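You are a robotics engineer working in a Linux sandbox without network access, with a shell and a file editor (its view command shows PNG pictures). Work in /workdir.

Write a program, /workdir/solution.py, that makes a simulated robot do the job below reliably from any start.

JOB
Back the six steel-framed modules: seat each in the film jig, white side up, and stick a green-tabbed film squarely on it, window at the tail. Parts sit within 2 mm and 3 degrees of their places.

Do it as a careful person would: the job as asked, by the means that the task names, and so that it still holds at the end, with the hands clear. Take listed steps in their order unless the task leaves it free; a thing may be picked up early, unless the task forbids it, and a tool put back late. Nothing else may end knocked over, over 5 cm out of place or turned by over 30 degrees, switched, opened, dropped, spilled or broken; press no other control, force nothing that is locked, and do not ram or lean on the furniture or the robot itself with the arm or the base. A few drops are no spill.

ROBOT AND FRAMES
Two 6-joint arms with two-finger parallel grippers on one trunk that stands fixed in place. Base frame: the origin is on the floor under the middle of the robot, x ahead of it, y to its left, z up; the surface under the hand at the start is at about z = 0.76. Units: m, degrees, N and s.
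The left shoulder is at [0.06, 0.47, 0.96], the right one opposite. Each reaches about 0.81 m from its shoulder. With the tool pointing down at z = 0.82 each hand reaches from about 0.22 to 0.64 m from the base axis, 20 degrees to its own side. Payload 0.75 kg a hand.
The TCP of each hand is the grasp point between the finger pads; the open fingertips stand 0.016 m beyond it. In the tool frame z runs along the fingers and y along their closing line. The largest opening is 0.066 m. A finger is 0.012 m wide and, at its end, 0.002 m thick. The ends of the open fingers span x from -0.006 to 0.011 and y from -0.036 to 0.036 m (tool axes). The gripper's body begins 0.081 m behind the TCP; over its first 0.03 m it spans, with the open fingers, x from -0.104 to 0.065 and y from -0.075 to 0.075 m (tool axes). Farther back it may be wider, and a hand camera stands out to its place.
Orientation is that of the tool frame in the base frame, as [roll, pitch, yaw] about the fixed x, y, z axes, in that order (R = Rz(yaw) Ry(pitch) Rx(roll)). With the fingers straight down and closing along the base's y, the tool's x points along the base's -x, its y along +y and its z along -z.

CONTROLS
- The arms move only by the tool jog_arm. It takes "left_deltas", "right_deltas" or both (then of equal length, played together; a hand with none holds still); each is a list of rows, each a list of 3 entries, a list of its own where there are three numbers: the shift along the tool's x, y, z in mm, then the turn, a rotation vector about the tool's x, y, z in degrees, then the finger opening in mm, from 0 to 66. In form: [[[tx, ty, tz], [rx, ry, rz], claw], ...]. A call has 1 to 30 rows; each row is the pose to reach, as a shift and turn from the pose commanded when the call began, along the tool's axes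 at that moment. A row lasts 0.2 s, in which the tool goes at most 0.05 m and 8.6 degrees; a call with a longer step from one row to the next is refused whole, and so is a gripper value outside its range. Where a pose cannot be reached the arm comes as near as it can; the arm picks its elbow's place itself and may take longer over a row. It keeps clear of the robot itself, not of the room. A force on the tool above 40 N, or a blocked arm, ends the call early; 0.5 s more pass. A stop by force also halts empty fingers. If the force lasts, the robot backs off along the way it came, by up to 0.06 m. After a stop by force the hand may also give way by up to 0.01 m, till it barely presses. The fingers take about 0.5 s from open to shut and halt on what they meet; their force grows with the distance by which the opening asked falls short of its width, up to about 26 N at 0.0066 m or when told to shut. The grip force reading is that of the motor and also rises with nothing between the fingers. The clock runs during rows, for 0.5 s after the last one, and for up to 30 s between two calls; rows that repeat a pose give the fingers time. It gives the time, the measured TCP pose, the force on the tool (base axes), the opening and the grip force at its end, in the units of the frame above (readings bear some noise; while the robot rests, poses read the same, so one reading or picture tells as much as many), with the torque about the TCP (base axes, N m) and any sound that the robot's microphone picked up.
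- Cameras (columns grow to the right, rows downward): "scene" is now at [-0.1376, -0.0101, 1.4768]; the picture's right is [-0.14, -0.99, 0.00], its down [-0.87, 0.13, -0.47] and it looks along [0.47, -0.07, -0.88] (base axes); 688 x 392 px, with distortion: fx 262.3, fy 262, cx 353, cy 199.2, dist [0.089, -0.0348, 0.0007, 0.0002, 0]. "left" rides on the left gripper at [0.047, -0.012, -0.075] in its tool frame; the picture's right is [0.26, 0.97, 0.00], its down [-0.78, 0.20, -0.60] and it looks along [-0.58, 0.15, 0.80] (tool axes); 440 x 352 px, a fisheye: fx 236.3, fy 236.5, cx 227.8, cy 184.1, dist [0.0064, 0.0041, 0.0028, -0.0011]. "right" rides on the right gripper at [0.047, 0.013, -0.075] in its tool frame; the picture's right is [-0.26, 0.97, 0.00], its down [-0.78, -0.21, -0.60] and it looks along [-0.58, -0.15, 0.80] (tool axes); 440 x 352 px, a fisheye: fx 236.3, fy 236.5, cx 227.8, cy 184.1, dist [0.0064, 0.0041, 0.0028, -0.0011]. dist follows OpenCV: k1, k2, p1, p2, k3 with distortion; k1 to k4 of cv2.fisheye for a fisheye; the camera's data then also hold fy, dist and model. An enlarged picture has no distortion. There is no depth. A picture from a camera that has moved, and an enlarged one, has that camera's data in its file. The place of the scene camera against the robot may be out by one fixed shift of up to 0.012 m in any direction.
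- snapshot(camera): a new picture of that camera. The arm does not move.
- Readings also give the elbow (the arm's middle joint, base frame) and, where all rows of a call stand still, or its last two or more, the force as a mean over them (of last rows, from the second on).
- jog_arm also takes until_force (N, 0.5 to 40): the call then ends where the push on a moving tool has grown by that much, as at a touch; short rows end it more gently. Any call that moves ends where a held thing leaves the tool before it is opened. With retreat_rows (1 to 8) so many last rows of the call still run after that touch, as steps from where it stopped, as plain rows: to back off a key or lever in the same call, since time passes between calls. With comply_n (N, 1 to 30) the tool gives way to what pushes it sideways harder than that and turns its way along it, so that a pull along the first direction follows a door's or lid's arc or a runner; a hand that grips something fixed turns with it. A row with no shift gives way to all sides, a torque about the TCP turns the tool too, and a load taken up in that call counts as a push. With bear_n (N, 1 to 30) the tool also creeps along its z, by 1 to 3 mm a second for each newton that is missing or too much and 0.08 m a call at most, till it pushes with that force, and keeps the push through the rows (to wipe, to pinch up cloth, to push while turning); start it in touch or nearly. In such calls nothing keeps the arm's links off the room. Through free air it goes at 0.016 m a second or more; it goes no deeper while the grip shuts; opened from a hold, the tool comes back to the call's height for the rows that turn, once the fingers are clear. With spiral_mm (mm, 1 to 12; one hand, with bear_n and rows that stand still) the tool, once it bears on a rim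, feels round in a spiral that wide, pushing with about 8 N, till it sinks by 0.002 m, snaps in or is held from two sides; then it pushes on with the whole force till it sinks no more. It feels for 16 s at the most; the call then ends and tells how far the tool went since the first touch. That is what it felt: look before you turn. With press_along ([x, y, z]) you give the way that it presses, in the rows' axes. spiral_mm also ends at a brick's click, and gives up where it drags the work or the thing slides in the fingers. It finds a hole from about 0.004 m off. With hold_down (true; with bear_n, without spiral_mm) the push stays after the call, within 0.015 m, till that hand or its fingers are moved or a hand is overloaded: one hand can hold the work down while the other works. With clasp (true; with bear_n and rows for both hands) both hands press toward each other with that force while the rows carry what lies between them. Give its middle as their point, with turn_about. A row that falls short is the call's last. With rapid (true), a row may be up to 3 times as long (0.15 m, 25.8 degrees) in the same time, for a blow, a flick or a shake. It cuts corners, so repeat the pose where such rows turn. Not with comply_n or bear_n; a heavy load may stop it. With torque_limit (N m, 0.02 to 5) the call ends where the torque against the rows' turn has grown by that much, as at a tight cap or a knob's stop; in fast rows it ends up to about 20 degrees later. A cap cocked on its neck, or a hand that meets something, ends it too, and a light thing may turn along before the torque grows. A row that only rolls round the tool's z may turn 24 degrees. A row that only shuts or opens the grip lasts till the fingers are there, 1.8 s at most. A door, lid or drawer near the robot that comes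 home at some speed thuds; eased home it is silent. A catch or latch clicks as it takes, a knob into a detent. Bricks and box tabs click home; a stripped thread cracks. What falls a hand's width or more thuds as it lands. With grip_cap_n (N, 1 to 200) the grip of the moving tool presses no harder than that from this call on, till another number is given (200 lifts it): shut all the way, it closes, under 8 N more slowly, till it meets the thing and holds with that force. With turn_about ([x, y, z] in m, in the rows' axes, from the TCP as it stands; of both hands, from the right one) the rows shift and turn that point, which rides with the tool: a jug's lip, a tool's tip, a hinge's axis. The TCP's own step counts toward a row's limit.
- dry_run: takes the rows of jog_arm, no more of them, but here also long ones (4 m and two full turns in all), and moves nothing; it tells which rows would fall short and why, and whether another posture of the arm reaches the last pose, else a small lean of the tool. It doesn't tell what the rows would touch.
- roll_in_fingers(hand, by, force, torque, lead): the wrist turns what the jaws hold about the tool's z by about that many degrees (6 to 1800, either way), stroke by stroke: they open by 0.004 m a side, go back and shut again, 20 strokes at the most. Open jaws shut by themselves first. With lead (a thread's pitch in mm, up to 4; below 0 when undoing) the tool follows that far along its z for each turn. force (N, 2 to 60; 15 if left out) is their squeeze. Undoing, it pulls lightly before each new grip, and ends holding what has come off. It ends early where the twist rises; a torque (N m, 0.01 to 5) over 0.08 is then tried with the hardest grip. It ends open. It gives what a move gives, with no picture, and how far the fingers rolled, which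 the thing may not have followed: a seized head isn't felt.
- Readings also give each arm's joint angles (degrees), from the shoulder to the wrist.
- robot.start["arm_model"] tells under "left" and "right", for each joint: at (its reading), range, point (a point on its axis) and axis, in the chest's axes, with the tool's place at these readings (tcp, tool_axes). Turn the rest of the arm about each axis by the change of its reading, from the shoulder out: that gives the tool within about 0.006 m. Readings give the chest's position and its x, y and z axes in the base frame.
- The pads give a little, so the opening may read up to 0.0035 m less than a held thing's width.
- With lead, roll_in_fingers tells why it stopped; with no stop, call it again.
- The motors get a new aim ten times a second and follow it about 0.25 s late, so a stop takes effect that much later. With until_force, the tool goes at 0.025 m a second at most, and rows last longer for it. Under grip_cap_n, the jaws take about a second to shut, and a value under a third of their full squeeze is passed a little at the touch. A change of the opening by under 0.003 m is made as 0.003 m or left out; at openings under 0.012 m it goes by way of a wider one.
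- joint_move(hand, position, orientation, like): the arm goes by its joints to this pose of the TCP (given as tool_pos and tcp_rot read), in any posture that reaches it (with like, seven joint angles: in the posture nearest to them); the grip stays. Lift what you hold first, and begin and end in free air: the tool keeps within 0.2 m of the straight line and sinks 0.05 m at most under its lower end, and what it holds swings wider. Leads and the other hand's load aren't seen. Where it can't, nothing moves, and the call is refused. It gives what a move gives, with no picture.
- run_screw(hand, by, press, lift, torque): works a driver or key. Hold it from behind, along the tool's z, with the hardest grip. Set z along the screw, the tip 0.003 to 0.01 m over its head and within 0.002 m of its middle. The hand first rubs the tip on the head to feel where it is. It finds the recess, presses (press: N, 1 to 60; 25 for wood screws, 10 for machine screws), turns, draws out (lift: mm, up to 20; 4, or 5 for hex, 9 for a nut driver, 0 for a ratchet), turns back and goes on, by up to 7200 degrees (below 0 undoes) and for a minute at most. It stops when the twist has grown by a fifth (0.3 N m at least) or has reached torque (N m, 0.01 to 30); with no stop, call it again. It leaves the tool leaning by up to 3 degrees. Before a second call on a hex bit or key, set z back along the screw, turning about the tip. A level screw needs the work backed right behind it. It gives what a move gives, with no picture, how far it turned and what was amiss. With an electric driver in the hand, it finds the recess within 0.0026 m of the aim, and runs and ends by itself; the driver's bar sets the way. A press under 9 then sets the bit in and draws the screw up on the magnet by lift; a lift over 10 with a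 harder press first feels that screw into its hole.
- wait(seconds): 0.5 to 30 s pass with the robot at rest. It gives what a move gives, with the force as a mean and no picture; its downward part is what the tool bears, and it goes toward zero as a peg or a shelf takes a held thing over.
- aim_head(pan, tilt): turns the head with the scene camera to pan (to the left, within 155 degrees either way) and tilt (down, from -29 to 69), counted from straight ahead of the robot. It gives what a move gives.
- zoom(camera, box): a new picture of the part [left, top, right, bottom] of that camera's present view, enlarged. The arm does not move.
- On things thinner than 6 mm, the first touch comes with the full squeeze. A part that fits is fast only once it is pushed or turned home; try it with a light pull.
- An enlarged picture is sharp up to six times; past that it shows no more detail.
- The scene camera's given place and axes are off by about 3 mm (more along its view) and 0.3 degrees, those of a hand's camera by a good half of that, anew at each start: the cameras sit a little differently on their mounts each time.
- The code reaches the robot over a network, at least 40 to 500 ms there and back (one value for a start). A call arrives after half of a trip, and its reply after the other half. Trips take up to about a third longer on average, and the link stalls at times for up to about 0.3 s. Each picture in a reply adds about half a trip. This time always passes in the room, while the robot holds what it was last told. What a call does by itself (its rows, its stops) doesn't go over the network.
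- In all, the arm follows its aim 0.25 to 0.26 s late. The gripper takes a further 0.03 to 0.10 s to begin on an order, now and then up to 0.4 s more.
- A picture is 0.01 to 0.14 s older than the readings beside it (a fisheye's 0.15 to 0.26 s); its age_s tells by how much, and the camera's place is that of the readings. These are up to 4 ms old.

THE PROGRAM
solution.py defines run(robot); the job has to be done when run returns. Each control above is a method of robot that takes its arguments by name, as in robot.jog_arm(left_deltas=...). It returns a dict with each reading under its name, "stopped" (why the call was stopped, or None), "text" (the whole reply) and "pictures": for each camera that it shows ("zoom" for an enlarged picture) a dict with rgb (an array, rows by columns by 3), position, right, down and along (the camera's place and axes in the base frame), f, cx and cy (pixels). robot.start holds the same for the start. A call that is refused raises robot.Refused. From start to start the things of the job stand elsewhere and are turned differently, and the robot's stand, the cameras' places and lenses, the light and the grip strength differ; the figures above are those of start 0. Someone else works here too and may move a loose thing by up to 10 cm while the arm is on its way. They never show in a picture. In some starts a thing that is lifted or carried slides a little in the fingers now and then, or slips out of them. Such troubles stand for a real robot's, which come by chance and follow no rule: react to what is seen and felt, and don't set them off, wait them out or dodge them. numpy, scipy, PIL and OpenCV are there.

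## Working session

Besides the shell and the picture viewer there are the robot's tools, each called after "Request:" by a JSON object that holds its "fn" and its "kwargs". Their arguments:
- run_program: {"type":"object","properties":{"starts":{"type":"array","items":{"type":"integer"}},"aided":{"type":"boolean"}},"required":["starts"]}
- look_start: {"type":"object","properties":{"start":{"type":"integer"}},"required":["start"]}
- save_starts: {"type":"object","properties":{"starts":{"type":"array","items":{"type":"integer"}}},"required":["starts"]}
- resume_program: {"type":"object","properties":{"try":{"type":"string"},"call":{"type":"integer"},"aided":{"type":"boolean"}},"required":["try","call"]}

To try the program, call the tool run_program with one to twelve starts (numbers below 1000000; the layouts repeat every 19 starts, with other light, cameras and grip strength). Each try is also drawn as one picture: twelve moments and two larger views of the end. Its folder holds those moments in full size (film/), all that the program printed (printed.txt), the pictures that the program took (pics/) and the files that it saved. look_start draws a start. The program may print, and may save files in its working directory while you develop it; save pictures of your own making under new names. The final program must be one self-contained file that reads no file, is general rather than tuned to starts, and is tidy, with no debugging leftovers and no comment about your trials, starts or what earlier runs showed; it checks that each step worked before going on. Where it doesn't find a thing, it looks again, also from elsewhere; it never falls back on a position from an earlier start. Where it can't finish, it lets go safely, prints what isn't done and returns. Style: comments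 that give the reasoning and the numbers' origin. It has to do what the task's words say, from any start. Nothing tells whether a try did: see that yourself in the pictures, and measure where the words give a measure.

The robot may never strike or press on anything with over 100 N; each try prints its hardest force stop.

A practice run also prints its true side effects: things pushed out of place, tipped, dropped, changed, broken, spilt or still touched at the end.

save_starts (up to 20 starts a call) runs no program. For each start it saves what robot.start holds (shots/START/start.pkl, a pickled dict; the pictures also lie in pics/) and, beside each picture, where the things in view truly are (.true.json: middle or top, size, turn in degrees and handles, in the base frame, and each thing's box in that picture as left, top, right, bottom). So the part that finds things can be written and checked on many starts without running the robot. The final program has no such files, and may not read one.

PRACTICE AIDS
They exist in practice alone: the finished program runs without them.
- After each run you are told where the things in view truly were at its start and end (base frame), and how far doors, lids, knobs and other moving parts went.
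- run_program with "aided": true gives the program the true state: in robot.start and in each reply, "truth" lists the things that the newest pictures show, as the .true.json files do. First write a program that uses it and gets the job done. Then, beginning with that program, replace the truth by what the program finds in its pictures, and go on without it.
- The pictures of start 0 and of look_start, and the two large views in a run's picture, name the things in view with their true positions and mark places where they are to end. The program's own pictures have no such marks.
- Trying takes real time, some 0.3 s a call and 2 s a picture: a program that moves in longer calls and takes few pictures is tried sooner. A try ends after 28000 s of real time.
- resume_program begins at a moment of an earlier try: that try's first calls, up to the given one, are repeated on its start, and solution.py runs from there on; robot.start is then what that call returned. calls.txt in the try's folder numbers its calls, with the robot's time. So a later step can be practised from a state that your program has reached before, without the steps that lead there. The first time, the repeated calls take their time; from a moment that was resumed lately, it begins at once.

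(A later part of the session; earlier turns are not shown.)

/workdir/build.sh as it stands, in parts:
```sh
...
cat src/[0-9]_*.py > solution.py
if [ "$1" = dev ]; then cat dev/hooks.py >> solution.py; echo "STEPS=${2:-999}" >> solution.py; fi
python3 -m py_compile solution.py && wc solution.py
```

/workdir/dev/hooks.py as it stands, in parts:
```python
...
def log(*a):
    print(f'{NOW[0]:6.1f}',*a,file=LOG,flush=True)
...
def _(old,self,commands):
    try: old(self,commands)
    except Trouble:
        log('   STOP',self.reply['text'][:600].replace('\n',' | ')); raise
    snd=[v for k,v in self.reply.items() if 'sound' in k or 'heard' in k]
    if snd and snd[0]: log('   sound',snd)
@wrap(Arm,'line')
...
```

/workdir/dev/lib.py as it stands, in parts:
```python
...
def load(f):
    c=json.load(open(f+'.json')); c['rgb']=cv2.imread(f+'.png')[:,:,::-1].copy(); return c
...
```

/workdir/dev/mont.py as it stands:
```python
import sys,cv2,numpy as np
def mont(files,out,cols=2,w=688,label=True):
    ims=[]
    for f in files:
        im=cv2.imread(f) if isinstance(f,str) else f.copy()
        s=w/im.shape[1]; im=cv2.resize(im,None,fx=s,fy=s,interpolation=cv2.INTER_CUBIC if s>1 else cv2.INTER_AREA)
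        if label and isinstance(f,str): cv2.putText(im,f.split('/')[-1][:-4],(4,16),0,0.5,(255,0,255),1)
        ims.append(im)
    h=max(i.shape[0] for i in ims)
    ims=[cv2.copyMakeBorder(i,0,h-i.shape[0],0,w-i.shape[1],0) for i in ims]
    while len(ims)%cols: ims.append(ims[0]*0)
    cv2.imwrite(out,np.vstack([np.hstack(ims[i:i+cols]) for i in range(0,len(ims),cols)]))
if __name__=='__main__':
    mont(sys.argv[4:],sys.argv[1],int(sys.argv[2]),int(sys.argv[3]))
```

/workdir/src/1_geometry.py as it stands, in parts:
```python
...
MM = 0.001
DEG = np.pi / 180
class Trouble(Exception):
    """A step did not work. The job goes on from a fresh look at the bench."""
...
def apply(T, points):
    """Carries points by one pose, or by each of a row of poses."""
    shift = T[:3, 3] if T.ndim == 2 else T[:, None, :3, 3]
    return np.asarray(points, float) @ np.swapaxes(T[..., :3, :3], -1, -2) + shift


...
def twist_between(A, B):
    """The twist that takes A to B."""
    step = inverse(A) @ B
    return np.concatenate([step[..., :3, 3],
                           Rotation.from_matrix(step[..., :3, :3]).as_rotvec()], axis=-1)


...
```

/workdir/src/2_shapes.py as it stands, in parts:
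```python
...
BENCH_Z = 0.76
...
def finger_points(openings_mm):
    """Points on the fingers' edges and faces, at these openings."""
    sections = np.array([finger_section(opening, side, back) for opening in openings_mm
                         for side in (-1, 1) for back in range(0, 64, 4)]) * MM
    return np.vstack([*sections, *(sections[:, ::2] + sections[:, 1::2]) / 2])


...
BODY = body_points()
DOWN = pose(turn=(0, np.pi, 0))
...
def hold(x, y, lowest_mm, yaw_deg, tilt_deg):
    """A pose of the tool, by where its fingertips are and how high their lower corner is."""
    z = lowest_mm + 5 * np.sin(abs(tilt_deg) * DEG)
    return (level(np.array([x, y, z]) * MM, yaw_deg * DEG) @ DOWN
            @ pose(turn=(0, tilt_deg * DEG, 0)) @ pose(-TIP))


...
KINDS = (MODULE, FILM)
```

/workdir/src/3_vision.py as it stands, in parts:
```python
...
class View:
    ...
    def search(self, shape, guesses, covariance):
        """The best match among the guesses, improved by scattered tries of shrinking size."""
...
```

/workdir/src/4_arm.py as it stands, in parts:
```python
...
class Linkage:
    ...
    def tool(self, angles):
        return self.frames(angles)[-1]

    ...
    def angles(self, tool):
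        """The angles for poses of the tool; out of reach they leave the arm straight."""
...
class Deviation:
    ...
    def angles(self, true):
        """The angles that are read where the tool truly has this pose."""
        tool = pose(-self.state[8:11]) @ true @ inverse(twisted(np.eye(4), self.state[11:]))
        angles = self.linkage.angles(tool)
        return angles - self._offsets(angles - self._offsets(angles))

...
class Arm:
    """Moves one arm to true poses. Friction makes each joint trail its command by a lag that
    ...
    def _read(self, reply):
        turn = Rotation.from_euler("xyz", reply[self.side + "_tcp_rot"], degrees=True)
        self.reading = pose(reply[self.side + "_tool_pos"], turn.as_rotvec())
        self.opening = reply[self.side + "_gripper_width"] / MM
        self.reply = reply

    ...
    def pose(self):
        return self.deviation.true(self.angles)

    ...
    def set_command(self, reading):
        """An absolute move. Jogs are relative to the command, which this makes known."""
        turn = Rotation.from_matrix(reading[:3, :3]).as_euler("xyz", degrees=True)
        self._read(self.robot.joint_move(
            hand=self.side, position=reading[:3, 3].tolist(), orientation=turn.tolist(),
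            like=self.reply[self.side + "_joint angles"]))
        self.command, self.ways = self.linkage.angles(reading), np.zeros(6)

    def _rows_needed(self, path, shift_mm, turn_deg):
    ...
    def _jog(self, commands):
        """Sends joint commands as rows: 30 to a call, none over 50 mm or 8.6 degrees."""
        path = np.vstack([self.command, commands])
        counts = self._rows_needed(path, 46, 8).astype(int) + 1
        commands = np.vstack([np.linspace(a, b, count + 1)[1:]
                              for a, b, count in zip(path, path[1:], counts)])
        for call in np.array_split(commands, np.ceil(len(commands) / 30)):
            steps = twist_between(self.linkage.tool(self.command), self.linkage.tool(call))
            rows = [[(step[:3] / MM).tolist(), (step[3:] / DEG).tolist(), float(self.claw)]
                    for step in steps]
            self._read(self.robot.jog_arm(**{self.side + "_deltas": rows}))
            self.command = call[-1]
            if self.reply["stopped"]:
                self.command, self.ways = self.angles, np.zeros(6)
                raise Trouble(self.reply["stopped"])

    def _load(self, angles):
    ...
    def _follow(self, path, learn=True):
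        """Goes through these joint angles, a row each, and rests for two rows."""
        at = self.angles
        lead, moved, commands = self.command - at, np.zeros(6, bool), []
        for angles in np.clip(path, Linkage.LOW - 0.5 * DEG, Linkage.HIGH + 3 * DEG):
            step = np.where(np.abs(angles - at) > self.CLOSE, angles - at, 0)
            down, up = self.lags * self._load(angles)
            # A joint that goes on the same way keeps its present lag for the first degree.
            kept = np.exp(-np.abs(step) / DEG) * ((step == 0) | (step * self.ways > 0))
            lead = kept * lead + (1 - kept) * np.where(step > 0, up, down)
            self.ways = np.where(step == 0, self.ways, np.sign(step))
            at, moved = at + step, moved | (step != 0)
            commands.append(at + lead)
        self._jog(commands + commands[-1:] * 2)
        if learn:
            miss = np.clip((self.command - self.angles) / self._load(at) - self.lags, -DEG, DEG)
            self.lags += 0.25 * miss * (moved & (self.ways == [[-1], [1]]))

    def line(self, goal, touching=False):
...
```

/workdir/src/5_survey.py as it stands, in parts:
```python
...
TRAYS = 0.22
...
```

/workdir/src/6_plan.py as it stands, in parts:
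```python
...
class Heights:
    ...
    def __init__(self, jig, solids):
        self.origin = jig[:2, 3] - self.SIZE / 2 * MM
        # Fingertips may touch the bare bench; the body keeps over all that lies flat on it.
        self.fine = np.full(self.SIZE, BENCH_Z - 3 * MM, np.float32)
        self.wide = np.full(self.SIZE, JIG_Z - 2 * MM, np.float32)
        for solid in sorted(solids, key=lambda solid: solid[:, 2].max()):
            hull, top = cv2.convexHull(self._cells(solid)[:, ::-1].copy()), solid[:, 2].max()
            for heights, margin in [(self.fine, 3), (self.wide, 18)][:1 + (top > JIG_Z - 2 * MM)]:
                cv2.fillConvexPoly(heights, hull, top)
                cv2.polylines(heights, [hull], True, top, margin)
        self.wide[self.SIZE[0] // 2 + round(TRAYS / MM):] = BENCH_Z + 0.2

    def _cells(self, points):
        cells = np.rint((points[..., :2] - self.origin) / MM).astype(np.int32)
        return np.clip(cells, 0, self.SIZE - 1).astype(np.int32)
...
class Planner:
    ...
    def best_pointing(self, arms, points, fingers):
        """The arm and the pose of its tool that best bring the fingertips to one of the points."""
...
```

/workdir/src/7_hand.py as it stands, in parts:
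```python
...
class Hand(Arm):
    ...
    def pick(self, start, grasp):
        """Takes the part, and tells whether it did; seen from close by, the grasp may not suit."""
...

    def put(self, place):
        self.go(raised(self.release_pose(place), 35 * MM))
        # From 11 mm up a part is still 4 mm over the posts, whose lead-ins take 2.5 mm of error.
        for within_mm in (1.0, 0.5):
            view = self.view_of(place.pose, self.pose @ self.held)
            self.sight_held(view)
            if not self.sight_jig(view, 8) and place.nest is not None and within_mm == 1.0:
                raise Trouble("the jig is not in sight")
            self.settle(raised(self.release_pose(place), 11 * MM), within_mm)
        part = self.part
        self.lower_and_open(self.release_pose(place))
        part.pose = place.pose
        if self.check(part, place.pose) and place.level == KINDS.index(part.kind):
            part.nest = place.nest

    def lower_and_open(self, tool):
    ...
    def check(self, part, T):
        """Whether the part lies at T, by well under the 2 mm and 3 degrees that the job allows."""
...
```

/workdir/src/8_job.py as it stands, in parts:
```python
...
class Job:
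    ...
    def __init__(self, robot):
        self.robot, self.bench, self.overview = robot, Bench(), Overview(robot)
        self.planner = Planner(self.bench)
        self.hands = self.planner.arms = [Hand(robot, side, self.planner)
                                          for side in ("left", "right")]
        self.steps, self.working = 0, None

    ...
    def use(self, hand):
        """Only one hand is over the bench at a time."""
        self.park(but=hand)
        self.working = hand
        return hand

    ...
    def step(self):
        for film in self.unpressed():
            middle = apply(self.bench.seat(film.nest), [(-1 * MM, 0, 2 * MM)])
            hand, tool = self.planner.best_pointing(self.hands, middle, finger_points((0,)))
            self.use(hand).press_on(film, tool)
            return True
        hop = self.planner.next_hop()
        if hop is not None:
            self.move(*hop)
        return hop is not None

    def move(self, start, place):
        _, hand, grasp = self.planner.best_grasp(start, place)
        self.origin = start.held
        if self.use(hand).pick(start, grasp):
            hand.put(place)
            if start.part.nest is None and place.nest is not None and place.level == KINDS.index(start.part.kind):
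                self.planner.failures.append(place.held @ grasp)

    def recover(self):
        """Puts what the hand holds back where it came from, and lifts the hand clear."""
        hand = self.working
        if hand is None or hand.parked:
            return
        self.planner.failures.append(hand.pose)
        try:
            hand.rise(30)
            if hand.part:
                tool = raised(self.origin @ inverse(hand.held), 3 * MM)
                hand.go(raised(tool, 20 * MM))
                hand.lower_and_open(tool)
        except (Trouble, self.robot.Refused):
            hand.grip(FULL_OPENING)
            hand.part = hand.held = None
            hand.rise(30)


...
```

View /workdir/runs/019_start0/film.png

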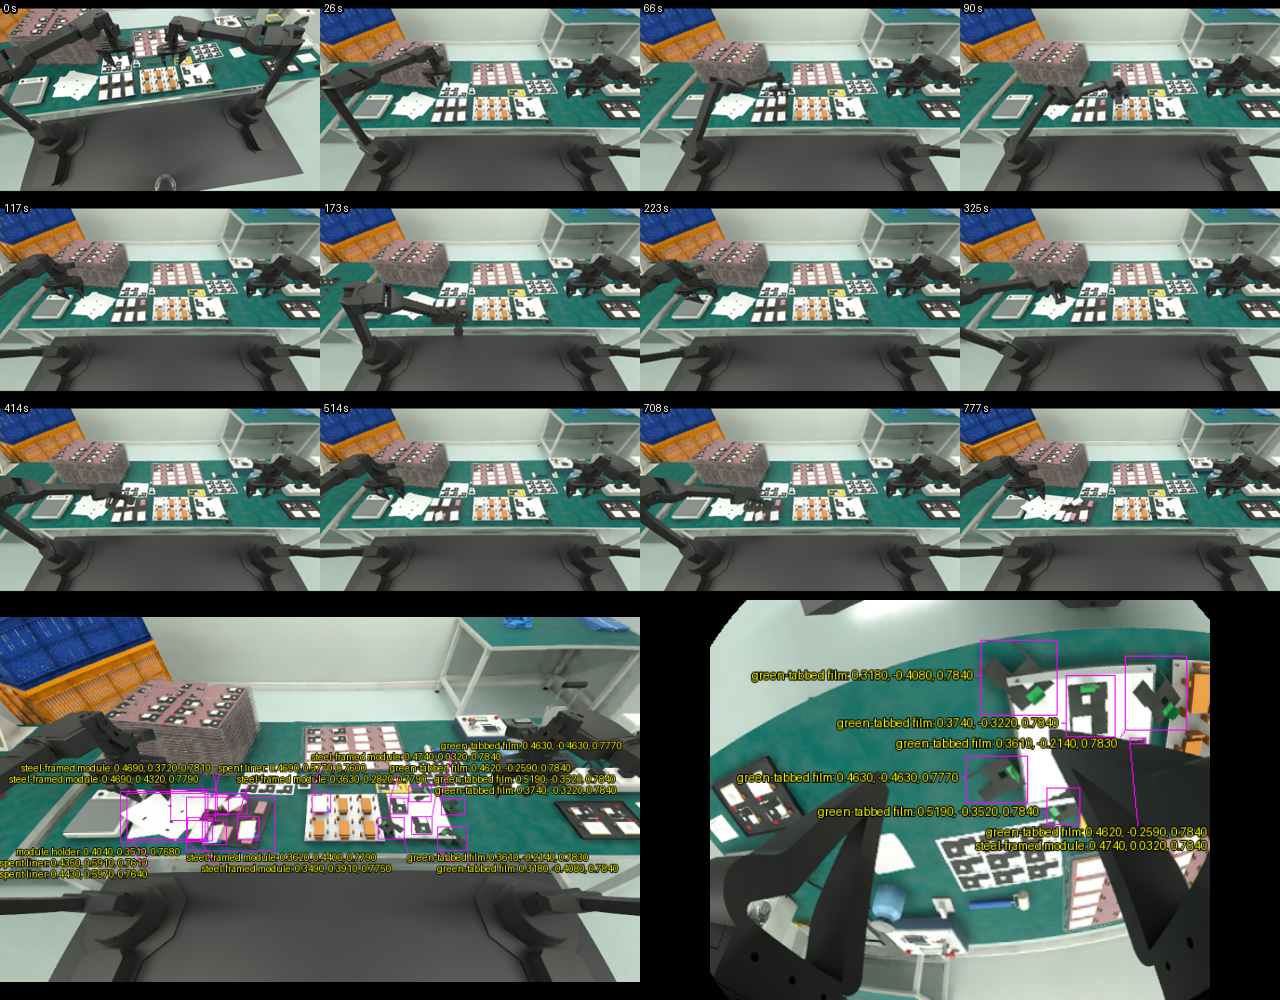

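```bash
cd /workdir/runs/019_start0; sed -n 28,40p calls.txt | cut -c1-200; grep -v "^ *[0-9.]* *\(film\|module\) \[" log.txt | grep -E "pick|TROUBLE|STOP|sight|SURVEY" | cut -c1-200 | tail -42
```

```text
28 66.2 s jog_arm
29 66.5 s zoom
30 72.3 s jog_arm
31 77.9 s jog_arm
32 78.2 s zoom
33 80.3 s jog_arm
34 80.6 s zoom
35 82.2 s jog_arm
36 84.2 s jog_arm
37 86.2 s jog_arm
38 88.2 s jog_arm
39 90.2 s jog_arm
40 90.4 s zoom
 417.6     sight module 0.96 1654 m0.97 off [ 0.2  0.1 -0.8  0.   0.   0. ] now [343.6 157.1 780.2   0.2  -0.1   4.6] tip moved [-0.  -0.   0.2] o050
 424.2 TROUBLE <run_path>.Trouble: the left hand does not get to its place
 437.2 SURVEY 12 (0, 0, 0, 0, 0, 1) spots [10, 64] cpu 3.3 jig [414. -56. 782.   0.   0.   0.] tall [array([ 700.5, -481.2,  845. ]), array([579.9,  99.1, 845. ])]
 437.2  pick left module [348.1 207.  779.7   0.9   0.    6.1] tilt 40 x 8
 453.2     sight module 0.97 1677 m0.97 off [-0.3 -0.1  0.9 -0.6 -0.2 -0.1] now [347.9 206.9 780.2   0.4  -0.1   6. ] tip moved [ 0.1  0.  -0.3] o055
 460.3 TROUBLE <run_path>.Trouble: the left hand does not get to its place
 474.4 SURVEY 12 (0, 0, 0, 0, 0, 1) spots [10, 64] cpu 3.5 jig [414. -56. 782.   0.   0.   0.] tall [array([ 700.5, -481.2,  845. ]), array([579.9,  99.1, 845. ])]
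 474.4  pick left module [348.5 207.2 779.    0.9  -0.    6.1] tilt 40 x 8
 490.3     sight module 0.97 1660 m0.96 off [-0.9 -0.   1.1 -0.7 -0.2 -0.1] now [347.9 207.1 779.8   0.3  -0.2   6. ] tip moved [ 0.3  0.  -0.3] o060
 497.1 TROUBLE <run_path>.Trouble: the left hand does not get to its place
 511.0 SURVEY 12 (0, 0, 0, 0, 0, 1) spots [10, 64] cpu 3.2 jig [414. -56. 782.   0.   0.   0.] tall [array([ 700.5, -481.2,  845. ]), array([579.9,  99.1, 845. ])]
 511.0  pick left module [348.4 207.1 779.2   0.9   0.    6.1] tilt 40 x 8
 526.6     sight module 0.97 1643 m0.96 off [-0.3 -0.1  0.7 -0.8 -0.3 -0. ] now [348.2 207.1 779.7   0.2  -0.3   6. ] tip moved [ 0.1  0.  -0.2] o065
 533.4 TROUBLE <run_path>.Trouble: the left hand does not get to its place
 547.3 SURVEY 12 (0, 0, 0, 0, 0, 1) spots [10, 64] cpu 3.4 jig [414. -56. 782.   0.   0.   0.] tall [array([ 700.5, -481.2,  845. ]), array([579.9,  99.1, 845. ])]
 547.3  pick left module [348.3 207.1 779.3   0.9  -0.    6.1] tilt 40 x 8
 563.1     sight module 0.96 1606 m0.96 off [-0.1 -0.1  0.6 -0.7 -0.2 -0.1] now [348.3 207.  779.7   0.3  -0.2   6. ] tip moved [ 0.   0.  -0.2] o070
 569.9 TROUBLE <run_path>.Trouble: the left hand does not get to its place
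 583.9 SURVEY 12 (0, 0, 0, 0, 0, 1) spots [10, 64] cpu 3.3 jig [414. -56. 782.   0.   0.   0.] tall [array([ 700.5, -481.2,  845. ]), array([579.9,  99.1, 845. ])]
 583.9  pick left module [348.4 207.1 779.3   1.    0.    6.1] tilt 40 x 8
 599.4     sight module 0.95 1605 m0.96 off [-0.1 -0.1  0.2 -0.8 -0.3 -0.1] now [348.3 207.1 779.4   0.2  -0.3   6. ] tip moved [ 0. -0. -0.] o075
 606.3 TROUBLE <run_path>.Trouble: the left hand does not get to its place
 620.3 SURVEY 12 (0, 0, 0, 0, 0, 1) spots [10, 64] cpu 3.4 jig [414. -56. 782.   0.   0.   0.] tall [array([ 700.5, -481.2,  845. ]), array([579.9,  99.1, 845. ])]
 620.3  pick left module [348.4 207.2 779.2   0.9  -0.    6.1] tilt 40 x 8
 636.2     sight module 0.91 1554 m0.96 off [-0.3  0.   0.5 -0.6 -0.  -0.1] now [348.2 207.1 779.6   0.4  -0.    6. ] tip moved [ 0.1 -0.  -0.1] o080
 643.0 TROUBLE <run_path>.Trouble: the left hand does not get to its place
 657.1 SURVEY 12 (0, 0, 0, 0, 0, 1) spots [10, 64] cpu 3.4 jig [414. -56. 782.   0.   0.   0.] tall [array([ 700.5, -481.2,  845. ]), array([579.9,  99.1, 845. ])]
 657.1  pick left module [348.3 207.1 779.3   0.9   0.    6.1] tilt 40 x 8
 673.2     sight module 0.95 1616 m0.96 off [-0.1  0.1  0.  -0.6 -0.1 -0. ] now [348.3 207.2 779.3   0.4  -0.1   6.1] tip moved [ 0. -0. -0.] o085
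 681.0 TROUBLE <run_path>.Trouble: the left hand does not get to its place
 695.6 SURVEY 12 (0, 0, 0, 0, 0, 1) spots [10, 64] cpu 3.2 jig [414. -56. 782.   0.   0.   0.] tall [array([ 700.5, -481.2,  845. ]), array([579.9,  99.1, 845. ])]
 695.6  pick left module [348.8 206.2 779.    0.9   0.    6.3] tilt 40 x 8
 711.3     sight module 0.97 1594 m0.95 off [-0.3 -0.1  0.6 -0.5 -0.2  0. ] now [348.5 206.1 779.4   0.4  -0.2   6.3] tip moved [ 0.1  0.  -0.2] o090
 718.9 TROUBLE <run_path>.Trouble: the left hand does not get to its place
 732.4 SURVEY 12 (0, 0, 0, 0, 0, 1) spots [10, 64] cpu 3.1 jig [414. -56. 782.   0.   0.   0.] tall [array([ 700.5, -481.2,  845. ]), array([579.9,  99.1, 845. ])]
 732.4  pick left module [470.6 336.4 778.    0.    0.1 168.5] tilt 10 x 2
 744.5     sight module 0.92 1507 m0.86 off [ 1.   1.6  1.4  0.3 -0.5  0.1] now [470.3 335.9 778.5   0.3  -0.3 168.5] tip moved [ 0.9  0.8 -0.8] o095
 746.2    STOP time_s: 746.2 | left_tool_pos: [0.475, 0.3058, 0.7928] | left_tcp_rot: [168.3, -8.8, 147.8] | left_force: [-2.4, 2.2, 0.4] | left_wrist_torque: [0.02, -0.05, -0.02] | left_gripper_width
 746.2 TROUBLE <run_path>.Trouble: stopped in row 2 (left hand): the force on the tool passed its limit at 56 N (the readings are from after the stop); the commanded pose is now the measured one
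 755.4 SURVEY 12 (0, 0, 0, 0, 0, 1) spots [10, 64] cpu 3.0 jig [414. -56. 782.   0.   0.   0.] tall [array([ 700.5, -481.2,  845. ]), array([579.9,  99.1, 845. ])]
 755.4  pick left module [464.9 346.8 779.6  -0.1  -0.1 157.6] tilt 10 x 2
 767.8     sight module 0.81 1583 m0.82 off [ -8.8  -0.6   5.2   3.5 -12.5  -0.3] now [473.2 344.  784.8   3.4 -12.6 156.9] tip moved [0. 0. 0.] o100
```

```bash
cd /workdir; sed -n 41,50p runs/019_start0/calls.txt; grep -A12 "744.5 " runs/019_start0/log.txt | cut -c1-900 | head -8; grep -B3 -A14 " 417.6 " runs/019_start0/log.txt | cut -c1-200 | head -16; cat > solution.py <<'E'
import numpy as np
def run(robot):
    print(robot.start['text'][:1500])
    rows=[[[-3*i*0.64,0,3*i*0.77],[0,0,0],66] for i in range(1,9)]
    print(robot.dry_run(left_deltas=rows)['text'][:1200])
E
```

```text
41 95.7 s jog_arm
42 96.0 s zoom
43 97.4 s jog_arm
44 99.2 s jog_arm
45 101.0 s jog_arm
46 102.8 s jog_arm
47 104.8 s jog_arm
48 110.2 s jog_arm
49 115.6 s jog_arm
50 116.7 s joint_move
 744.5       travel left [ 478.6  334.8  835.1 -180.    -9.9  168.5] [  1.7 -29.4 -44.5] q [-27.1  41.5  77.6  13.7  62.4  -1.3]
 744.5     sight module 0.92 1507 m0.86 off [ 1.   1.6  1.4  0.3 -0.5  0.1] now [470.3 335.9 778.5   0.3  -0.3 168.5] tip moved [ 0.9  0.8 -0.8] o095
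 746.2    STOP time_s: 746.2 | left_tool_pos: [0.475, 0.3058, 0.7928] | left_tcp_rot: [168.3, -8.8, 147.8] | left_force: [-2.4, 2.2, 0.4] | left_wrist_torque: [0.02, -0.05, -0.02] | left_gripper_width: 0.0658 | left_grip_force: 0.0 | left_joint angles: [27.1, 37.1, 0.0, 89.1, -14.0, 62.3, 1.4] | left_elbow: [0.2632, 0.366, 1.1629] | right_tool_pos: [0.2989, -0.4502, 1.027] | right_tcp_rot: [-179.9, -0.6, 179.9] | right_force: [-0.6, -1.0, -0.1] | right_wrist_torque: [-0.03, -0.03, 0.01] | right_gripper_width: 0.066 | right_grip_force: 0.0 | right_joint angles: [4.8, -21.8, 0.0, 118.3, -0.1, 84.1, 4.9] | right_elbow: [0.0039, -0.4749, 1.261
 746.2 TROUBLE <run_path>.Trouble: stopped in row 2 (left hand): the force on the tool passed its limit at 56 N (the readings are from after the stop); the commanded pose is now the measured one
 748.4       line   [  6.    6.6 -31.5] turn 11.2 F [-6.1  2.6 -1.7]
 754.4       travel left [ 305.   442.5 1029.6 -178.    -0.7 -178.4] [  3.3   4.2 -21.3] q [ -6.3  98.3 108.8   3.   81.3  -9.9]
 755.4 SURVEY 12 (0, 0, 0, 0, 0, 1) spots [10, 64] cpu 3.0 jig [414. -56. 782.   0.   0.   0.] tall [array([ 700.5, -481.2,  845. ]), array([579.9,  99.1, 845. ])]
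 755.4       film [ 364.9 -220.7  773.2    3.4   -2.9 -135.8]
 402.1       film [ 321.6 -414.3  774.8    0.2   -0.5 -146.1]
 402.1       film [ 377.4 -328.1  774.3   -0.     0.3   -0.1]
 402.1  pick left module [343.4 157.1 780.8   0.2  -0.1   4.6] tilt 40 x 8
 417.6       travel left [ 325.2  155.5  830.5 -179.7  -40.1    4.4] [-3.2  0.9 -0.1] q [-68.9  58.3 110.4  64.2  43.8  61. ]
 417.6     sight module 0.96 1654 m0.97 off [ 0.2  0.1 -0.8  0.   0.   0. ] now [343.6 157.1 780.2   0.2  -0.1   4.6] tip moved [-0.  -0.   0.2] o050
 420.2       line   [12.9  9.8  2.3] turn 9.0 F [-2.4  2.9  3.8]
 421.2       line   [10.1  8.1  1.2] turn 7.1 F [ 1.2 -1.8  3.5]
 422.4       line   [9.2 8.7 0.2] turn 8.2 F [0.4 0.  2.5]
 424.2       line   [ 9.4 10.2  0. ] turn 9.4 F [1.3 0.5 3.2]
 424.2 TROUBLE <run_path>.Trouble: the left hand does not get to its place
 425.2       line   [ -0.7   0.3 -30.6] turn 0.2 F [ 0.8 -3.   0.9]
 435.9       travel left [ 304.2  441.7 1030.2 -178.    -0.7 -178.3] [-31.   43.  -55.4] q [  9.8 103.3 119.7  -3.1  76.1  -1.6]
 437.2 SURVEY 12 (0, 0, 0, 0, 0, 1) spots [10, 64] cpu 3.3 jig [414. -56. 782.   0.   0.   0.] tall [array([ 700.5, -481.2,  845. ]), array([579.9,  99.1, 845. ])]
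 437.2       film [ 364.8 -220.7  773.3    3.4   -2.9 -135.8]
 437.2       module [470.8 284.3 779.    0.2   0.1 174.4]
 437.2       module [350.4 315.2 773.7 -11.4   5.6  19.1]
```

Request:
{"fn": "resume_program", "kwargs": {"try": "019_start0", "call": 43, "aided": true}}

```text
start 0: the program ran to its end; ended at 98 s after 1 calls; force stops 0; side effects: none; picture: runs/020_start0/film.png
truly, at the start (base frame, m): steel-framed module middle [0.344, 0.325, 0.779], turned -1.0 degrees; green-tabbed film middle [0.361, -0.214, 0.783], turned -136.0 degrees; steel-framed module middle [0.347, 0.241, 0.779], turned 0.0 degrees; green-tabbed film middle [0.374, -0.322, 0.784], turned 0.0 degrees; steel-framed module middle [0.351, 0.158, 0.779], turned 5.0 degrees; green-tabbed film middle [0.318, -0.408, 0.784], turned -146.0 degrees; steel-framed module middle [0.45, 0.342, 0.779], turned -177.0 degrees; green-tabbed film middle [0.462, -0.259, 0.784], turned 0.0 degrees; steel-framed module middle [0.453, 0.258, 0.779], turned 179.0 degrees; green-tabbed film middle [0.519, -0.352, 0.784], turned 118.0 degrees; steel-framed module middle [0.457, 0.174, 0.779], turned -178.0 degrees; green-tabbed film middle [0.463, -0.463, 0.777], turned -65.0 degrees; module holder middle [0.4, 0.25, 0.768], turned -88.0 degrees; gel pick-up stick middle [0.582, 0.105, 0.822], turned 90.0 degrees; tweezer leaf middle [0.582, -0.028, 0.767], turned to 5.0 degrees (shut 5.0, open 0.0); plastic tweezers middle [0.582, -0.022, 0.762], turned 90.0 degrees
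truly, at the end (base frame, m): steel-framed module middle [0.344, 0.325, 0.779], turned -1.0 degrees; green-tabbed film middle [0.361, -0.214, 0.783], turned -136.0 degrees; steel-framed module middle [0.347, 0.241, 0.779], turned 0.0 degrees; green-tabbed film middle [0.374, -0.322, 0.784], turned 0.0 degrees; steel-framed module middle [0.351, 0.158, 0.779], turned 5.0 degrees; green-tabbed film middle [0.318, -0.408, 0.784], turned -146.0 degrees; steel-framed module middle [0.45, 0.342, 0.779], turned -177.0 degrees; green-tabbed film middle [0.462, -0.259, 0.784], turned 0.0 degrees; steel-framed module middle [0.453, 0.258, 0.779], turned 179.0 degrees; green-tabbed film middle [0.519, -0.352, 0.784], turned 118.0 degrees; steel-framed module middle [0.474, 0.032, 0.784], turned 0.0 degrees; green-tabbed film middle [0.463, -0.463, 0.777], turned -65.0 degrees; module holder middle [0.4, 0.25, 0.768], turned -88.0 degrees; fresh backing film middle [0.561, 0.185, 0.761], turned 88.0 degrees; fresh backing film middle [0.564, 0.257, 0.761], turned 88.0 degrees; gel pick-up stick middle [0.582, 0.105, 0.822], turned 90.0 degrees
truly, parts that move: tweezer leaf turns from 5 (shut) to 0 (open) degrees: 5 at the start, 5 to 5 on the way, 5 at the end
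time_s: 97.4
left_tool_pos: [0.322, 0.1521, 0.8258]
left_tcp_rot: [-179.1, -41.2, 0.7]
left_force: [-3.4, 6.2, 3.1]
left_wrist_torque: [0.13, -0.08, 0.19]
left_gripper_width: 0.066
left_grip_force: 0.1
left_joint angles: [68.0, 22.0, 0.0, 121.1, -66.3, 42.6, -57.6]
left_elbow: [0.1229, 0.3149, 1.216]
left hand out of reach, approached as far as the arm can: row 2 (row 2: the arm would meet the robot's body; short by 0.006 m and 0.0 degrees)
right_tool_pos: [0.2988, -0.4504, 1.0272]
right_tcp_rot: [-179.9, -0.5, 179.8]
right_force: [0.1, 0.3, -0.3]
right_wrist_torque: [0.0, 0.0, -0.01]
right_gripper_width: 0.066
right_grip_force: 0.0
right_joint angles: [4.8, -21.9, 0.0, 118.3, -0.1, 84.1, 4.9]
right_elbow: [0.0039, -0.475, 1.2611]
left joints allow a turn about the tool's z of: [0.0, 0.0]
chest position: [-0.0, -0.0001, 0.9602]
chest axes: [[1.0, 0.0, 0.0], [0.0, 1.0, 0.0], [0.0, 0.0, 1.0]]
head pan, tilt: [-0.1, 50.1]
left hand would fall short: row 2, 3, 4, 5, 6, 7, 8 (row 2: the arm would meet the robot's body; short by 0.006 m and 0.0 degrees; no clear posture reaches the last pose from here; it does with the tool turned by [-8.0, 10.0, -7.0] degrees about the base axes)
```

```bash
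cd /workdir; cat src/[1-4]_*.py > solution.py; cat >> solution.py <<'E'
import re,pickle
def run(robot):
    out=[]
    for side,s in (('left',1),('right',-1)):
        A=Arm(robot,side); home=pose((0.3,0.45*s,1.03))@DOWN; A.set_command(home)
    A=Arm(robot,'left'); home=pose((0.3,0.45,1.03))@DOWN
    for y in (-0.05,0.05,0.15,0.25,0.35,0.47):
      for z in (0.78,0.9):
        for yaw,tilt in ((0,0),(180,0),(90,0),(180,40),(0,-30),(180,20),(90,40)):
            xs=0.42-np.arange(29)*0.010
            T=np.array([hold(x*1000,y*1000,z*1000,yaw,tilt) for x in xs])
            q=A.linkage.angles(T); mid=A.linkage.tool((q[0]+A.linkage.angles(home))/2)
            st=twist_between(home,np.concatenate([mid[None],T]))
            rows=[[(t[:3]/MM).tolist(),(t[3:]/DEG).tolist(),66.0] for t in st]
            try: txt=robot.dry_run(left_deltas=rows)['text']
            except robot.Refused as e: txt='REF '+str(e)
            out.append((y,z,yaw,tilt,T,txt))
    pickle.dump(out,open('body.pkl','wb'))
E
```

```text
(no output)
```

Request:
{"fn": "run_program", "kwargs": {"starts": [0], "aided": true}}

```text
start 0: the program ran to its end; ended at 26 s after 86 calls; force stops 0; side effects: none; picture: runs/021_start0/film.png
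truly, at the start (base frame, m): steel-framed module middle [0.344, 0.325, 0.779], turned -1.0 degrees; green-tabbed film middle [0.361, -0.214, 0.783], turned -136.0 degrees; steel-framed module middle [0.347, 0.241, 0.779], turned 0.0 degrees; green-tabbed film middle [0.374, -0.322, 0.784], turned 0.0 degrees; steel-framed module middle [0.351, 0.158, 0.779], turned 5.0 degrees; green-tabbed film middle [0.318, -0.408, 0.784], turned -146.0 degrees; steel-framed module middle [0.45, 0.342, 0.779], turned -177.0 degrees; green-tabbed film middle [0.462, -0.259, 0.784], turned 0.0 degrees; steel-framed module middle [0.453, 0.258, 0.779], turned 179.0 degrees; green-tabbed film middle [0.519, -0.352, 0.784], turned 118.0 degrees; steel-framed module middle [0.457, 0.174, 0.779], turned -178.0 degrees; green-tabbed film middle [0.463, -0.463, 0.777], turned -65.0 degrees; module holder middle [0.4, 0.25, 0.768], turned -88.0 degrees; gel pick-up stick middle [0.582, 0.105, 0.822], turned 90.0 degrees; tweezer leaf middle [0.582, -0.028, 0.767], turned to 5.0 degrees (shut 5.0, open 0.0); plastic tweezers middle [0.582, -0.022, 0.762], turned 90.0 degrees
truly, at the end (base frame, m): steel-framed module middle [0.344, 0.325, 0.779], turned -1.0 degrees; green-tabbed film middle [0.361, -0.214, 0.783], turned -136.0 degrees; steel-framed module middle [0.347, 0.241, 0.779], turned 0.0 degrees; green-tabbed film middle [0.374, -0.322, 0.784], turned 0.0 degrees; steel-framed module middle [0.351, 0.158, 0.779], turned 5.0 degrees; green-tabbed film middle [0.318, -0.408, 0.784], turned -146.0 degrees; steel-framed module middle [0.45, 0.342, 0.779], turned -177.0 degrees; green-tabbed film middle [0.462, -0.259, 0.784], turned 0.0 degrees; steel-framed module middle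 [0.453, 0.258, 0.779], turned 179.0 degrees; green-tabbed film middle [0.519, -0.352, 0.784], turned 118.0 degrees; steel-framed module middle [0.457, 0.174, 0.779], turned -178.0 degrees; green-tabbed film middle [0.463, -0.463, 0.777], turned -65.0 degrees; spent liner middle [0.45, 0.541, 0.761], its own corners [[0.526, 0.424, 0.762], [0.542, 0.645, 0.763], [0.374, 0.657, 0.76], [0.358, 0.436, 0.765]], 100% lying open; spent liner middle [0.459, 0.529, 0.761], its own corners [[0.458, 0.389, 0.763], [0.594, 0.565, 0.762], [0.461, 0.667, 0.77], [0.325, 0.492, 0.76]], 100% lying open; spent liner middle [0.475, 0.515, 0.76], its own corners [[0.514, 0.381, 0.76], [0.593, 0.588, 0.761], [0.436, 0.649, 0.761], [0.357, 0.441, 0.76]], 100% lying open; module holder middle [0.4, 0.25, 0.768], turned -88.0 degrees
truly, parts that move: tweezer leaf turns from 5 (shut) to 0 (open) degrees: 5 at the start, 5 to 5 on the way, 5 at the end
```

```bash
cd /workdir; cat > dev/t6.py <<'E'
import sys,re; sys.path.insert(0,'/workdir/dev')
from lib import *
class R: pass
r=R(); r.start=pickle.load(open('/workdir/shots/0/start.pkl','rb')); A=Arm(r,'left')
out=pickle.load(open(sys.argv[1],'rb'))
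print(out[0][-1]); print(out[-1][-1])
for y,z,yaw,tilt,T,txt in out:
    m=re.search(r'\(row (\d+): ([^;]*); short by ([\d.]+) m',txt)
    if not m: print(y,z,yaw,tilt,txt[:80]); continue
    i=int(m[1])-2
    P=apply(T[i],BODY); k=np.hypot(P[:,0],P[:,1]).argmin(); w=apply(T[i],(0,0,-.1997))
    print(y,z,yaw,tilt,'row',i,m[2][-22:],m[3],'tcp',np.round(T[i][:3,3]*1000),'wrist',np.round(w*1000),'minx %.0f'%(P[:,0].min()*1000),'minr %.0f'%(np.hypot(*P[k,:2])*1000))
E
python3 dev/t6.py runs/021_start0/body.pkl
```

```text
left hand would fall short: row 2, 3, 4, 5, 6, 7, 25, 26, 27, 28, 29, 30 (row 2: joint 2 at its end (1 is at the shoulder); short by 0.059 m and 0.0 degrees; no clear posture reaches the last pose from here)
left hand would fall short: row 25, 26, 27, 28, 29, 30 (row 25: the arm would meet the robot's body; short by 0.004 m and 0.0 degrees; no clear posture reaches the last pose from here)
-0.05 0.78 0 0 row 0 (1 is at the shoulder) 0.059 tcp [424. -50. 796.] wrist [424. -50. 996.] minx 354 minr 355
-0.05 0.78 180 0 row 0 (1 is at the shoulder) 0.072 tcp [416. -50. 796.] wrist [416. -50. 996.] minx 300 minr 301
-0.05 0.78 90 0 row 0 (1 is at the shoulder) 0.05 tcp [420. -46. 796.] wrist [420. -46. 996.] minx 345 minr 345
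-0.05 0.78 180 40 row 0 (1 is at the shoulder) 0.096 tcp [407. -50. 793.] wrist [278. -50. 946.] minx 232 minr 233
-0.05 0.78 0 -30 row 15  meet the robot's body 0.005 tcp [265. -50. 798.] wrist [166. -50. 971.] minx 126 minr 127
-0.05 0.78 180 20 row 0 (1 is at the shoulder) 0.079 tcp [411. -50. 795.] wrist [342. -50. 983.] minx 256 minr 258
-0.05 0.78 90 40 row 19  meet the robot's body 0.009 tcp [230. -37. 793.] wrist [230.  92. 946.] minx 155 minr 155
-0.05 0.9 0 0 row 0 the arm is stretched 0.091 tcp [424. -50. 916.] wrist [ 424.  -50. 1116.] minx 354 minr 355
-0.05 0.9 180 0 row 0 the arm is stretched 0.082 tcp [416. -50. 916.] wrist [ 416.  -50. 1116.] minx 300 minr 301
-0.05 0.9 90 0 row 0 the arm is stretched 0.082 tcp [420. -46. 916.] wrist [ 420.  -46. 1116.] minx 345 minr 345
-0.05 0.9 180 40 row 0 (1 is at the shoulder) 0.082 tcp [407. -50. 913.] wrist [ 278.  -50. 1066.] minx 232 minr 233
-0.05 0.9 0 -30 every row is in reach
-0.05 0.9 180 20 row 0 (1 is at the shoulder) 0.07 tcp [411. -50. 915.] wrist [ 342.  -50. 1103.] minx 256 minr 258
-0.05 0.9 90 40 every row is in reach
0.05 0.78 0 0 row 23  meet the robot's body 0.006 tcp [194.  50. 796.] wrist [194.  50. 996.] minx 124 minr 127
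0.05 0.78 180 0 row 0 (1 is at the shoulder) 0.053 tcp [416.  50. 796.] wrist [416.  50. 996.] minx 300 minr 301
0.05 0.78 90 0 row 19  meet the robot's body 0.006 tcp [230.  54. 796.] wrist [230.  54. 996.] minx 155 minr 157
0.05 0.78 180 40 row 0 (1 is at the shoulder) 0.081 tcp [407.  50. 793.] wrist [278.  50. 946.] minx 232 minr 233
0.05 0.78 0 -30 row 15  meet the robot's body 0.005 tcp [265.  50. 798.] wrist [166.  50. 971.] minx 126 minr 127
0.05 0.78 180 20 row 0 (1 is at the shoulder) 0.063 tcp [411.  50. 795.] wrist [342.  50. 983.] minx 256 minr 258
0.05 0.78 90 40 row 19  meet the robot's body 0.009 tcp [230.  63. 793.] wrist [230. 192. 946.] minx 155 minr 180
0.05 0.9 0 0 every row is in reach
0.05 0.9 180 0 row 0 (1 is at the shoulder) 0.048 tcp [416.  50. 916.] wrist [ 416.   50. 1116.] minx 300 minr 301
0.05 0.9 90 0 every row is in reach
0.05 0.9 180 40 row 0 (1 is at the shoulder) 0.066 tcp [407.  50. 913.] wrist [ 278.   50. 1066.] minx 232 minr 233
0.05 0.9 0 -30 every row is in reach
0.05 0.9 180 20 row 0 (1 is at the shoulder) 0.054 tcp [411.  50. 915.] wrist [ 342.   50. 1103.] minx 256 minr 258
0.05 0.9 90 40 every row is in reach
0.15 0.78 0 0 row 23  meet the robot's body 0.006 tcp [194. 150. 796.] wrist [194. 150. 996.] minx 124 minr 177
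0.15 0.78 180 0 row 0 (1 is at the shoulder) 0.037 tcp [416. 150. 796.] wrist [416. 150. 996.] minx 300 minr 327
0.15 0.78 90 0 row 19  meet the robot's body 0.006 tcp [230. 154. 796.] wrist [230. 154. 996.] minx 155 minr 198
0.15 0.78 180 40 row 0 (1 is at the shoulder) 0.064 tcp [407. 150. 793.] wrist [278. 150. 946.] minx 232 minr 265
0.15 0.78 0 -30 row 15  meet the robot's body 0.005 tcp [265. 150. 798.] wrist [166. 150. 971.] minx 126 minr 164
0.15 0.78 180 20 row 0 (1 is at the shoulder) 0.045 tcp [411. 150. 795.] wrist [342. 150. 983.] minx 256 minr 287
0.15 0.78 90 40 row 19  meet the robot's body 0.009 tcp [230. 163. 793.] wrist [230. 292. 946.] minx 155 minr 245
0.15 0.9 0 0 every row is in reach
0.15 0.9 180 0 row 0 (1 is at the shoulder) 0.032 tcp [416. 150. 916.] wrist [ 416.  150. 1116.] minx 300 minr 327
0.15 0.9 90 0 every row is in reach
0.15 0.9 180 40 row 0 (1 is at the shoulder) 0.048 tcp [407. 150. 913.] wrist [ 278.  150. 1066.] minx 232 minr 265
0.15 0.9 0 -30 every row is in reach
0.15 0.9 180 20 row 0 (1 is at the shoulder) 0.037 tcp [411. 150. 915.] wrist [ 342.  150. 1103.] minx 256 minr 287
0.15 0.9 90 40 every row is in reach
0.25 0.78 0 0 row 23  meet the robot's body 0.005 tcp [194. 250. 796.] wrist [194. 250. 996.] minx 124 minr 240
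0.25 0.78 180 0 row 0 (1 is at the shoulder) 0.023 tcp [416. 250. 796.] wrist [416. 250. 996.] minx 300 minr 377
0.25 0.78 90 0 row 19  meet the robot's body 0.006 tcp [230. 254. 796.] wrist [230. 254. 996.] minx 155 minr 272
0.25 0.78 180 40 row 7  meet the robot's body 0.005 tcp [337. 250. 793.] wrist [208. 250. 946.] minx 162 minr 269
0.25 0.78 0 -30 row 15  meet the robot's body 0.005 tcp [265. 250. 798.] wrist [166. 250. 971.] minx 126 minr 241
0.25 0.78 180 20 row 0 (1 is at the shoulder) 0.029 tcp [411. 250. 795.] wrist [342. 250. 983.] minx 256 minr 343
0.25 0.78 90 40 row 19  meet the robot's body 0.009 tcp [230. 263. 793.] wrist [230. 392. 946.] minx 155 minr 323
0.25 0.9 0 0 every row is in reach
0.25 0.9 180 0 row 0 (1 is at the shoulder) 0.019 tcp [416. 250. 916.] wrist [ 416.  250. 1116.] minx 300 minr 377
0.25 0.9 90 0 every row is in reach
0.25 0.9 180 40 row 0 (1 is at the shoulder) 0.03 tcp [407. 250. 913.] wrist [ 278.  250. 1066.] minx 232 minr 318
0.25 0.9 0 -30 every row is in reach
0.25 0.9 180 20 row 0 (1 is at the shoulder) 0.022 tcp [411. 250. 915.] wrist [ 342.  250. 1103.] minx 256 minr 343
0.25 0.9 90 40 every row is in reach
0.35 0.78 0 0 row 23  meet the robot's body 0.006 tcp [194. 350. 796.] wrist [194. 350. 996.] minx 124 minr 320
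0.35 0.78 180 0 row 0 (1 is at the shoulder) 0.012 tcp [416. 350. 796.] wrist [416. 350. 996.] minx 300 minr 445
0.35 0.78 90 0 row 19  meet the robot's body 0.006 tcp [230. 354. 796.] wrist [230. 354. 996.] minx 155 minr 351
0.35 0.78 180 40 row 0 (1 is at the shoulder) 0.028 tcp [407. 350. 793.] wrist [278. 350. 946.] minx 232 minr 390
0.35 0.78 0 -30 row 15  meet the robot's body 0.005 tcp [265. 350. 798.] wrist [166. 350. 971.] minx 126 minr 330
0.35 0.78 180 20 row 0 (1 is at the shoulder) 0.015 tcp [411. 350. 795.] wrist [342. 350. 983.] minx 256 minr 417
0.35 0.78 90 40 row 18  meet the robot's body 0.005 tcp [240. 363. 793.] wrist [240. 492. 946.] minx 165 minr 415
0.35 0.9 0 0 every row is in reach
0.35 0.9 180 0 row 0 (1 is at the shoulder) 0.009 tcp [416. 350. 916.] wrist [ 416.  350. 1116.] minx 300 minr 445
0.35 0.9 90 0 every row is in reach
0.35 0.9 180 40 row 0 (1 is at the shoulder) 0.015 tcp [407. 350. 913.] wrist [ 278.  350. 1066.] minx 232 minr 390
0.35 0.9 0 -30 every row is in reach
0.35 0.9 180 20 row 0 (1 is at the shoulder) 0.01 tcp [411. 350. 915.] wrist [ 342.  350. 1103.] minx 256 minr 417
0.35 0.9 90 40 row 26  meet the robot's body 0.009 tcp [160. 363. 913.] wrist [ 160.  492. 1066.] minx 85 minr 386
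0.47 0.78 0 0 row 20  meet the robot's body 0.005 tcp [224. 470. 796.] wrist [224. 470. 996.] minx 154 minr 440
0.47 0.78 180 0 row 0 (1 is at the shoulder) 0.004 tcp [416. 470. 796.] wrist [416. 470. 996.] minx 300 minr 540
0.47 0.78 90 0 row 18  meet the robot's body 0.006 tcp [240. 474. 796.] wrist [240. 474. 996.] minx 165 minr 458
0.47 0.78 180 40 row 0 (1 is at the shoulder) 0.006 tcp [407. 470. 793.] wrist [278. 470. 946.] minx 232 minr 490
0.47 0.78 0 -30 row 16 (1 is at the shoulder) 0.01 tcp [255. 470. 798.] wrist [156. 470. 971.] minx 116 minr 433
0.47 0.78 180 20 row 10  meet the robot's body 0.007 tcp [311. 470. 795.] wrist [242. 470. 983.] minx 156 minr 466
0.47 0.78 90 40 row 19  meet the robot's body 0.013 tcp [230. 483. 793.] wrist [230. 612. 946.] minx 155 minr 522
0.47 0.9 0 0 row 26  meet the robot's body 0.004 tcp [164. 470. 916.] wrist [ 164.  470. 1116.] minx 94 minr 417
0.47 0.9 180 0 row 0 (1 is at the shoulder) 0.004 tcp [416. 470. 916.] wrist [ 416.  470. 1116.] minx 300 minr 540
0.47 0.9 90 0 row 24  meet the robot's body 0.011 tcp [180. 474. 916.] wrist [ 180.  474. 1116.] minx 105 minr 433
0.47 0.9 180 40 row 12  meet the robot's body 0.005 tcp [287. 470. 913.] wrist [ 158.  470. 1066.] minx 112 minr 441
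0.47 0.9 0 -30 row 23  meet the robot's body 0.009 tcp [185. 470. 918.] wrist [  86.  470. 1091.] minx 46 minr 409
0.47 0.9 180 20 row 0 (1 is at the shoulder) 0.002 tcp [411. 470. 915.] wrist [ 342.  470. 1103.] minx 256 minr 517
0.47 0.9 90 40 row 23  meet the robot's body 0.004 tcp [190. 483. 913.] wrist [ 190.  612. 1066.] minx 115 minr 509
```

```bash
cd /workdir; python3 - <<'E'
s=open('src/4_arm.py').read()
s=s.replace('''        """Sends joint commands as rows: 30 to a call, none over 50 mm or 8.6 degrees."""''','''        """Sends joint commands as rows: 30 to a call, none over 50 mm or 8.6 degrees.
        A row that fell short would leave the command unknown, so each call is tried dry first."""''')
s=s.replace('''            rows = [[(step[:3] / MM).tolist(), (step[3:] / DEG).tolist(), float(self.claw)]
                    for step in steps]
            self._read(self.robot.jog_arm(**{self.side + "_deltas": rows}))
            self.command = call[-1]
            if self.reply["stopped"]:
                self.command, self.ways = self.angles, np.zeros(6)
                raise Trouble(self.reply["stopped"])
''','''            rows = {self.side + "_deltas": [
                [(step[:3] / MM).tolist(), (step[3:] / DEG).tolist(), float(self.claw)]
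                for step in steps]}
            if "fall short" in self.robot.dry_run(**rows)["text"]:
                raise Trouble(f"the way is out of the {self.side} hand's reach")
            self._read(self.robot.jog_arm(**rows))
            self.command = call[-1]
            if self.reply["stopped"]:
                self.command, self.ways = self.angles, np.zeros(6)
                raise Trouble(self.reply["stopped"])
            if np.abs(self.command - self.angles).max() > 5 * DEG:
                raise Trouble(f"the {self.side} arm does not follow its command")
''')
s=s.replace('''            self.lags += 0.25 * miss * (moved & (self.ways == [[-1], [1]]))
''','''            self.lags = np.clip(self.lags + 0.25 * miss * (moved & (self.ways == [[-1], [1]])),
                                self.LAGS - DEG, self.LAGS + DEG)
''')
s=s.replace('''        self.command, self.ways = self.linkage.angles(reading), np.zeros(6)
''','''        self.command, self.ways = self.linkage.angles(reading), np.zeros(6)
''')
open('src/4_arm.py','w').write(s)
s=open('src/6_plan.py').read()
s=s.replace('''        self.wide[self.SIZE[0] // 2 + round(TRAYS / MM):] = BENCH_Z + 0.2
''','''        self.wide[self.SIZE[0] // 2 + round(TRAYS / MM):] = BENCH_Z + 0.2
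        # The robot keeps its hands out of a box round its own base, as dry runs show.
        self.wide[:max(0, round((0.175 - self.origin[0]) / MM))] = 0.92
''')
open('src/6_plan.py','w').write(s)
s=open('src/8_job.py').read()
s=s.replace('''            hand, tool = self.planner.best_pointing(self.hands, middle, finger_points((0,)))
''','''            hand, tool = self.planner.best_pointing(self.hands, middle, finger_points((0,)))
            self.tools = [tool]
''')
s=s.replace('''        self.origin = start.held
        if self.use(hand).pick(start, grasp):
            hand.put(place)
            if start.part.nest is None and place.nest is not None and place.level == KINDS.index(start.part.kind):
                self.planner.failures.append(place.held @ grasp)
''','''        self.origin, self.tools = start.held, [start.held @ grasp, place.held @ grasp]
        if not (self.use(hand).pick(start, grasp) and hand.put(place)):
            self.planner.failures += self.tools
''')
s=s.replace('''        self.planner.failures.append(hand.pose)
''','''        self.planner.failures += self.tools
''')
s=s.replace("self.steps, self.working = 0, None","self.steps, self.working, self.origin, self.tools = 0, None, None, []")
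open('src/8_job.py','w').write(s)
s=open('src/7_hand.py').read()
s=s.replace('''    def put(self, place):
''','''    def put(self, place):
        """Puts the part down, and tells whether it lies as it should. One that is only put
        aside may lie anyhow, since it is measured again when it is taken."""
''')
s=s.replace('''        if self.check(part, place.pose) and place.level == KINDS.index(part.kind):
            part.nest = place.nest
''','''        seated = self.check(part, place.pose)
        if place.nest is None or place.level != KINDS.index(part.kind):
            return True
        part.nest = place.nest if seated else None
        return seated
''')
open('src/7_hand.py','w').write(s)
s=open('dev/hooks.py').read()
s=s.replace('''        log('   STOP',self.reply['text'][:600].replace('\\n',' | ')); raise
''','''        log('   STOP',self.reply['stopped'],'DRY',DRY[0][:300]); raise
    if 'reach' in self.reply['text']: log('   REACH',[l for l in self.reply['text'].split('\\n') if 'reach' in l])
''')
s=s.replace('''def run(robot):
''','''DRY=['']
class Spy:
    def __init__(s,r): s.r=r
    def __getattr__(s,n): return getattr(s.r,n)
    def dry_run(s,**k):
        r=s.r.dry_run(**k); DRY[0]=r['text']; return r
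def run(robot):
    robot=Spy(robot); Job.MOST_SURVEYS=6
''')
open('dev/hooks.py','w').write(s)
E
for i in 0 3 14 ; do python3 dev/t3.py 0,0 $i; done; ./build.sh dev
```

```text
0 12 12 hops 15 9s m>5L10x2 m>2L10x2 m2>4R10x2 m>1L10x2 m>2L10x2 m2>3R10x2 m>2L10x2 f>4R10 m2>0R10x2 m>2L10x2 f>5R20 f>0R20 f>3R10 f>2R20 f>1R10
3 12 12 hops 12 7s m>4L10x2 m>0L0x2 m>5L10x2 m>1L10x2 m>2L20x2 m>3L27x8 f>5L27 f>4R20 f>3R10 f>0R10 f>1R20 f>2R27
14 12 12 hops 13 8s m>5L10x2 m>0L-20x2 m>1L10x2 m>4L10x2 m4>3R10x2 m>2L20x2 m>4L10x2 f>1R10 f>4R10 f>0R20 f>5R27 f>3R10 f>2R20
 1713 10054 84267 solution.py
```

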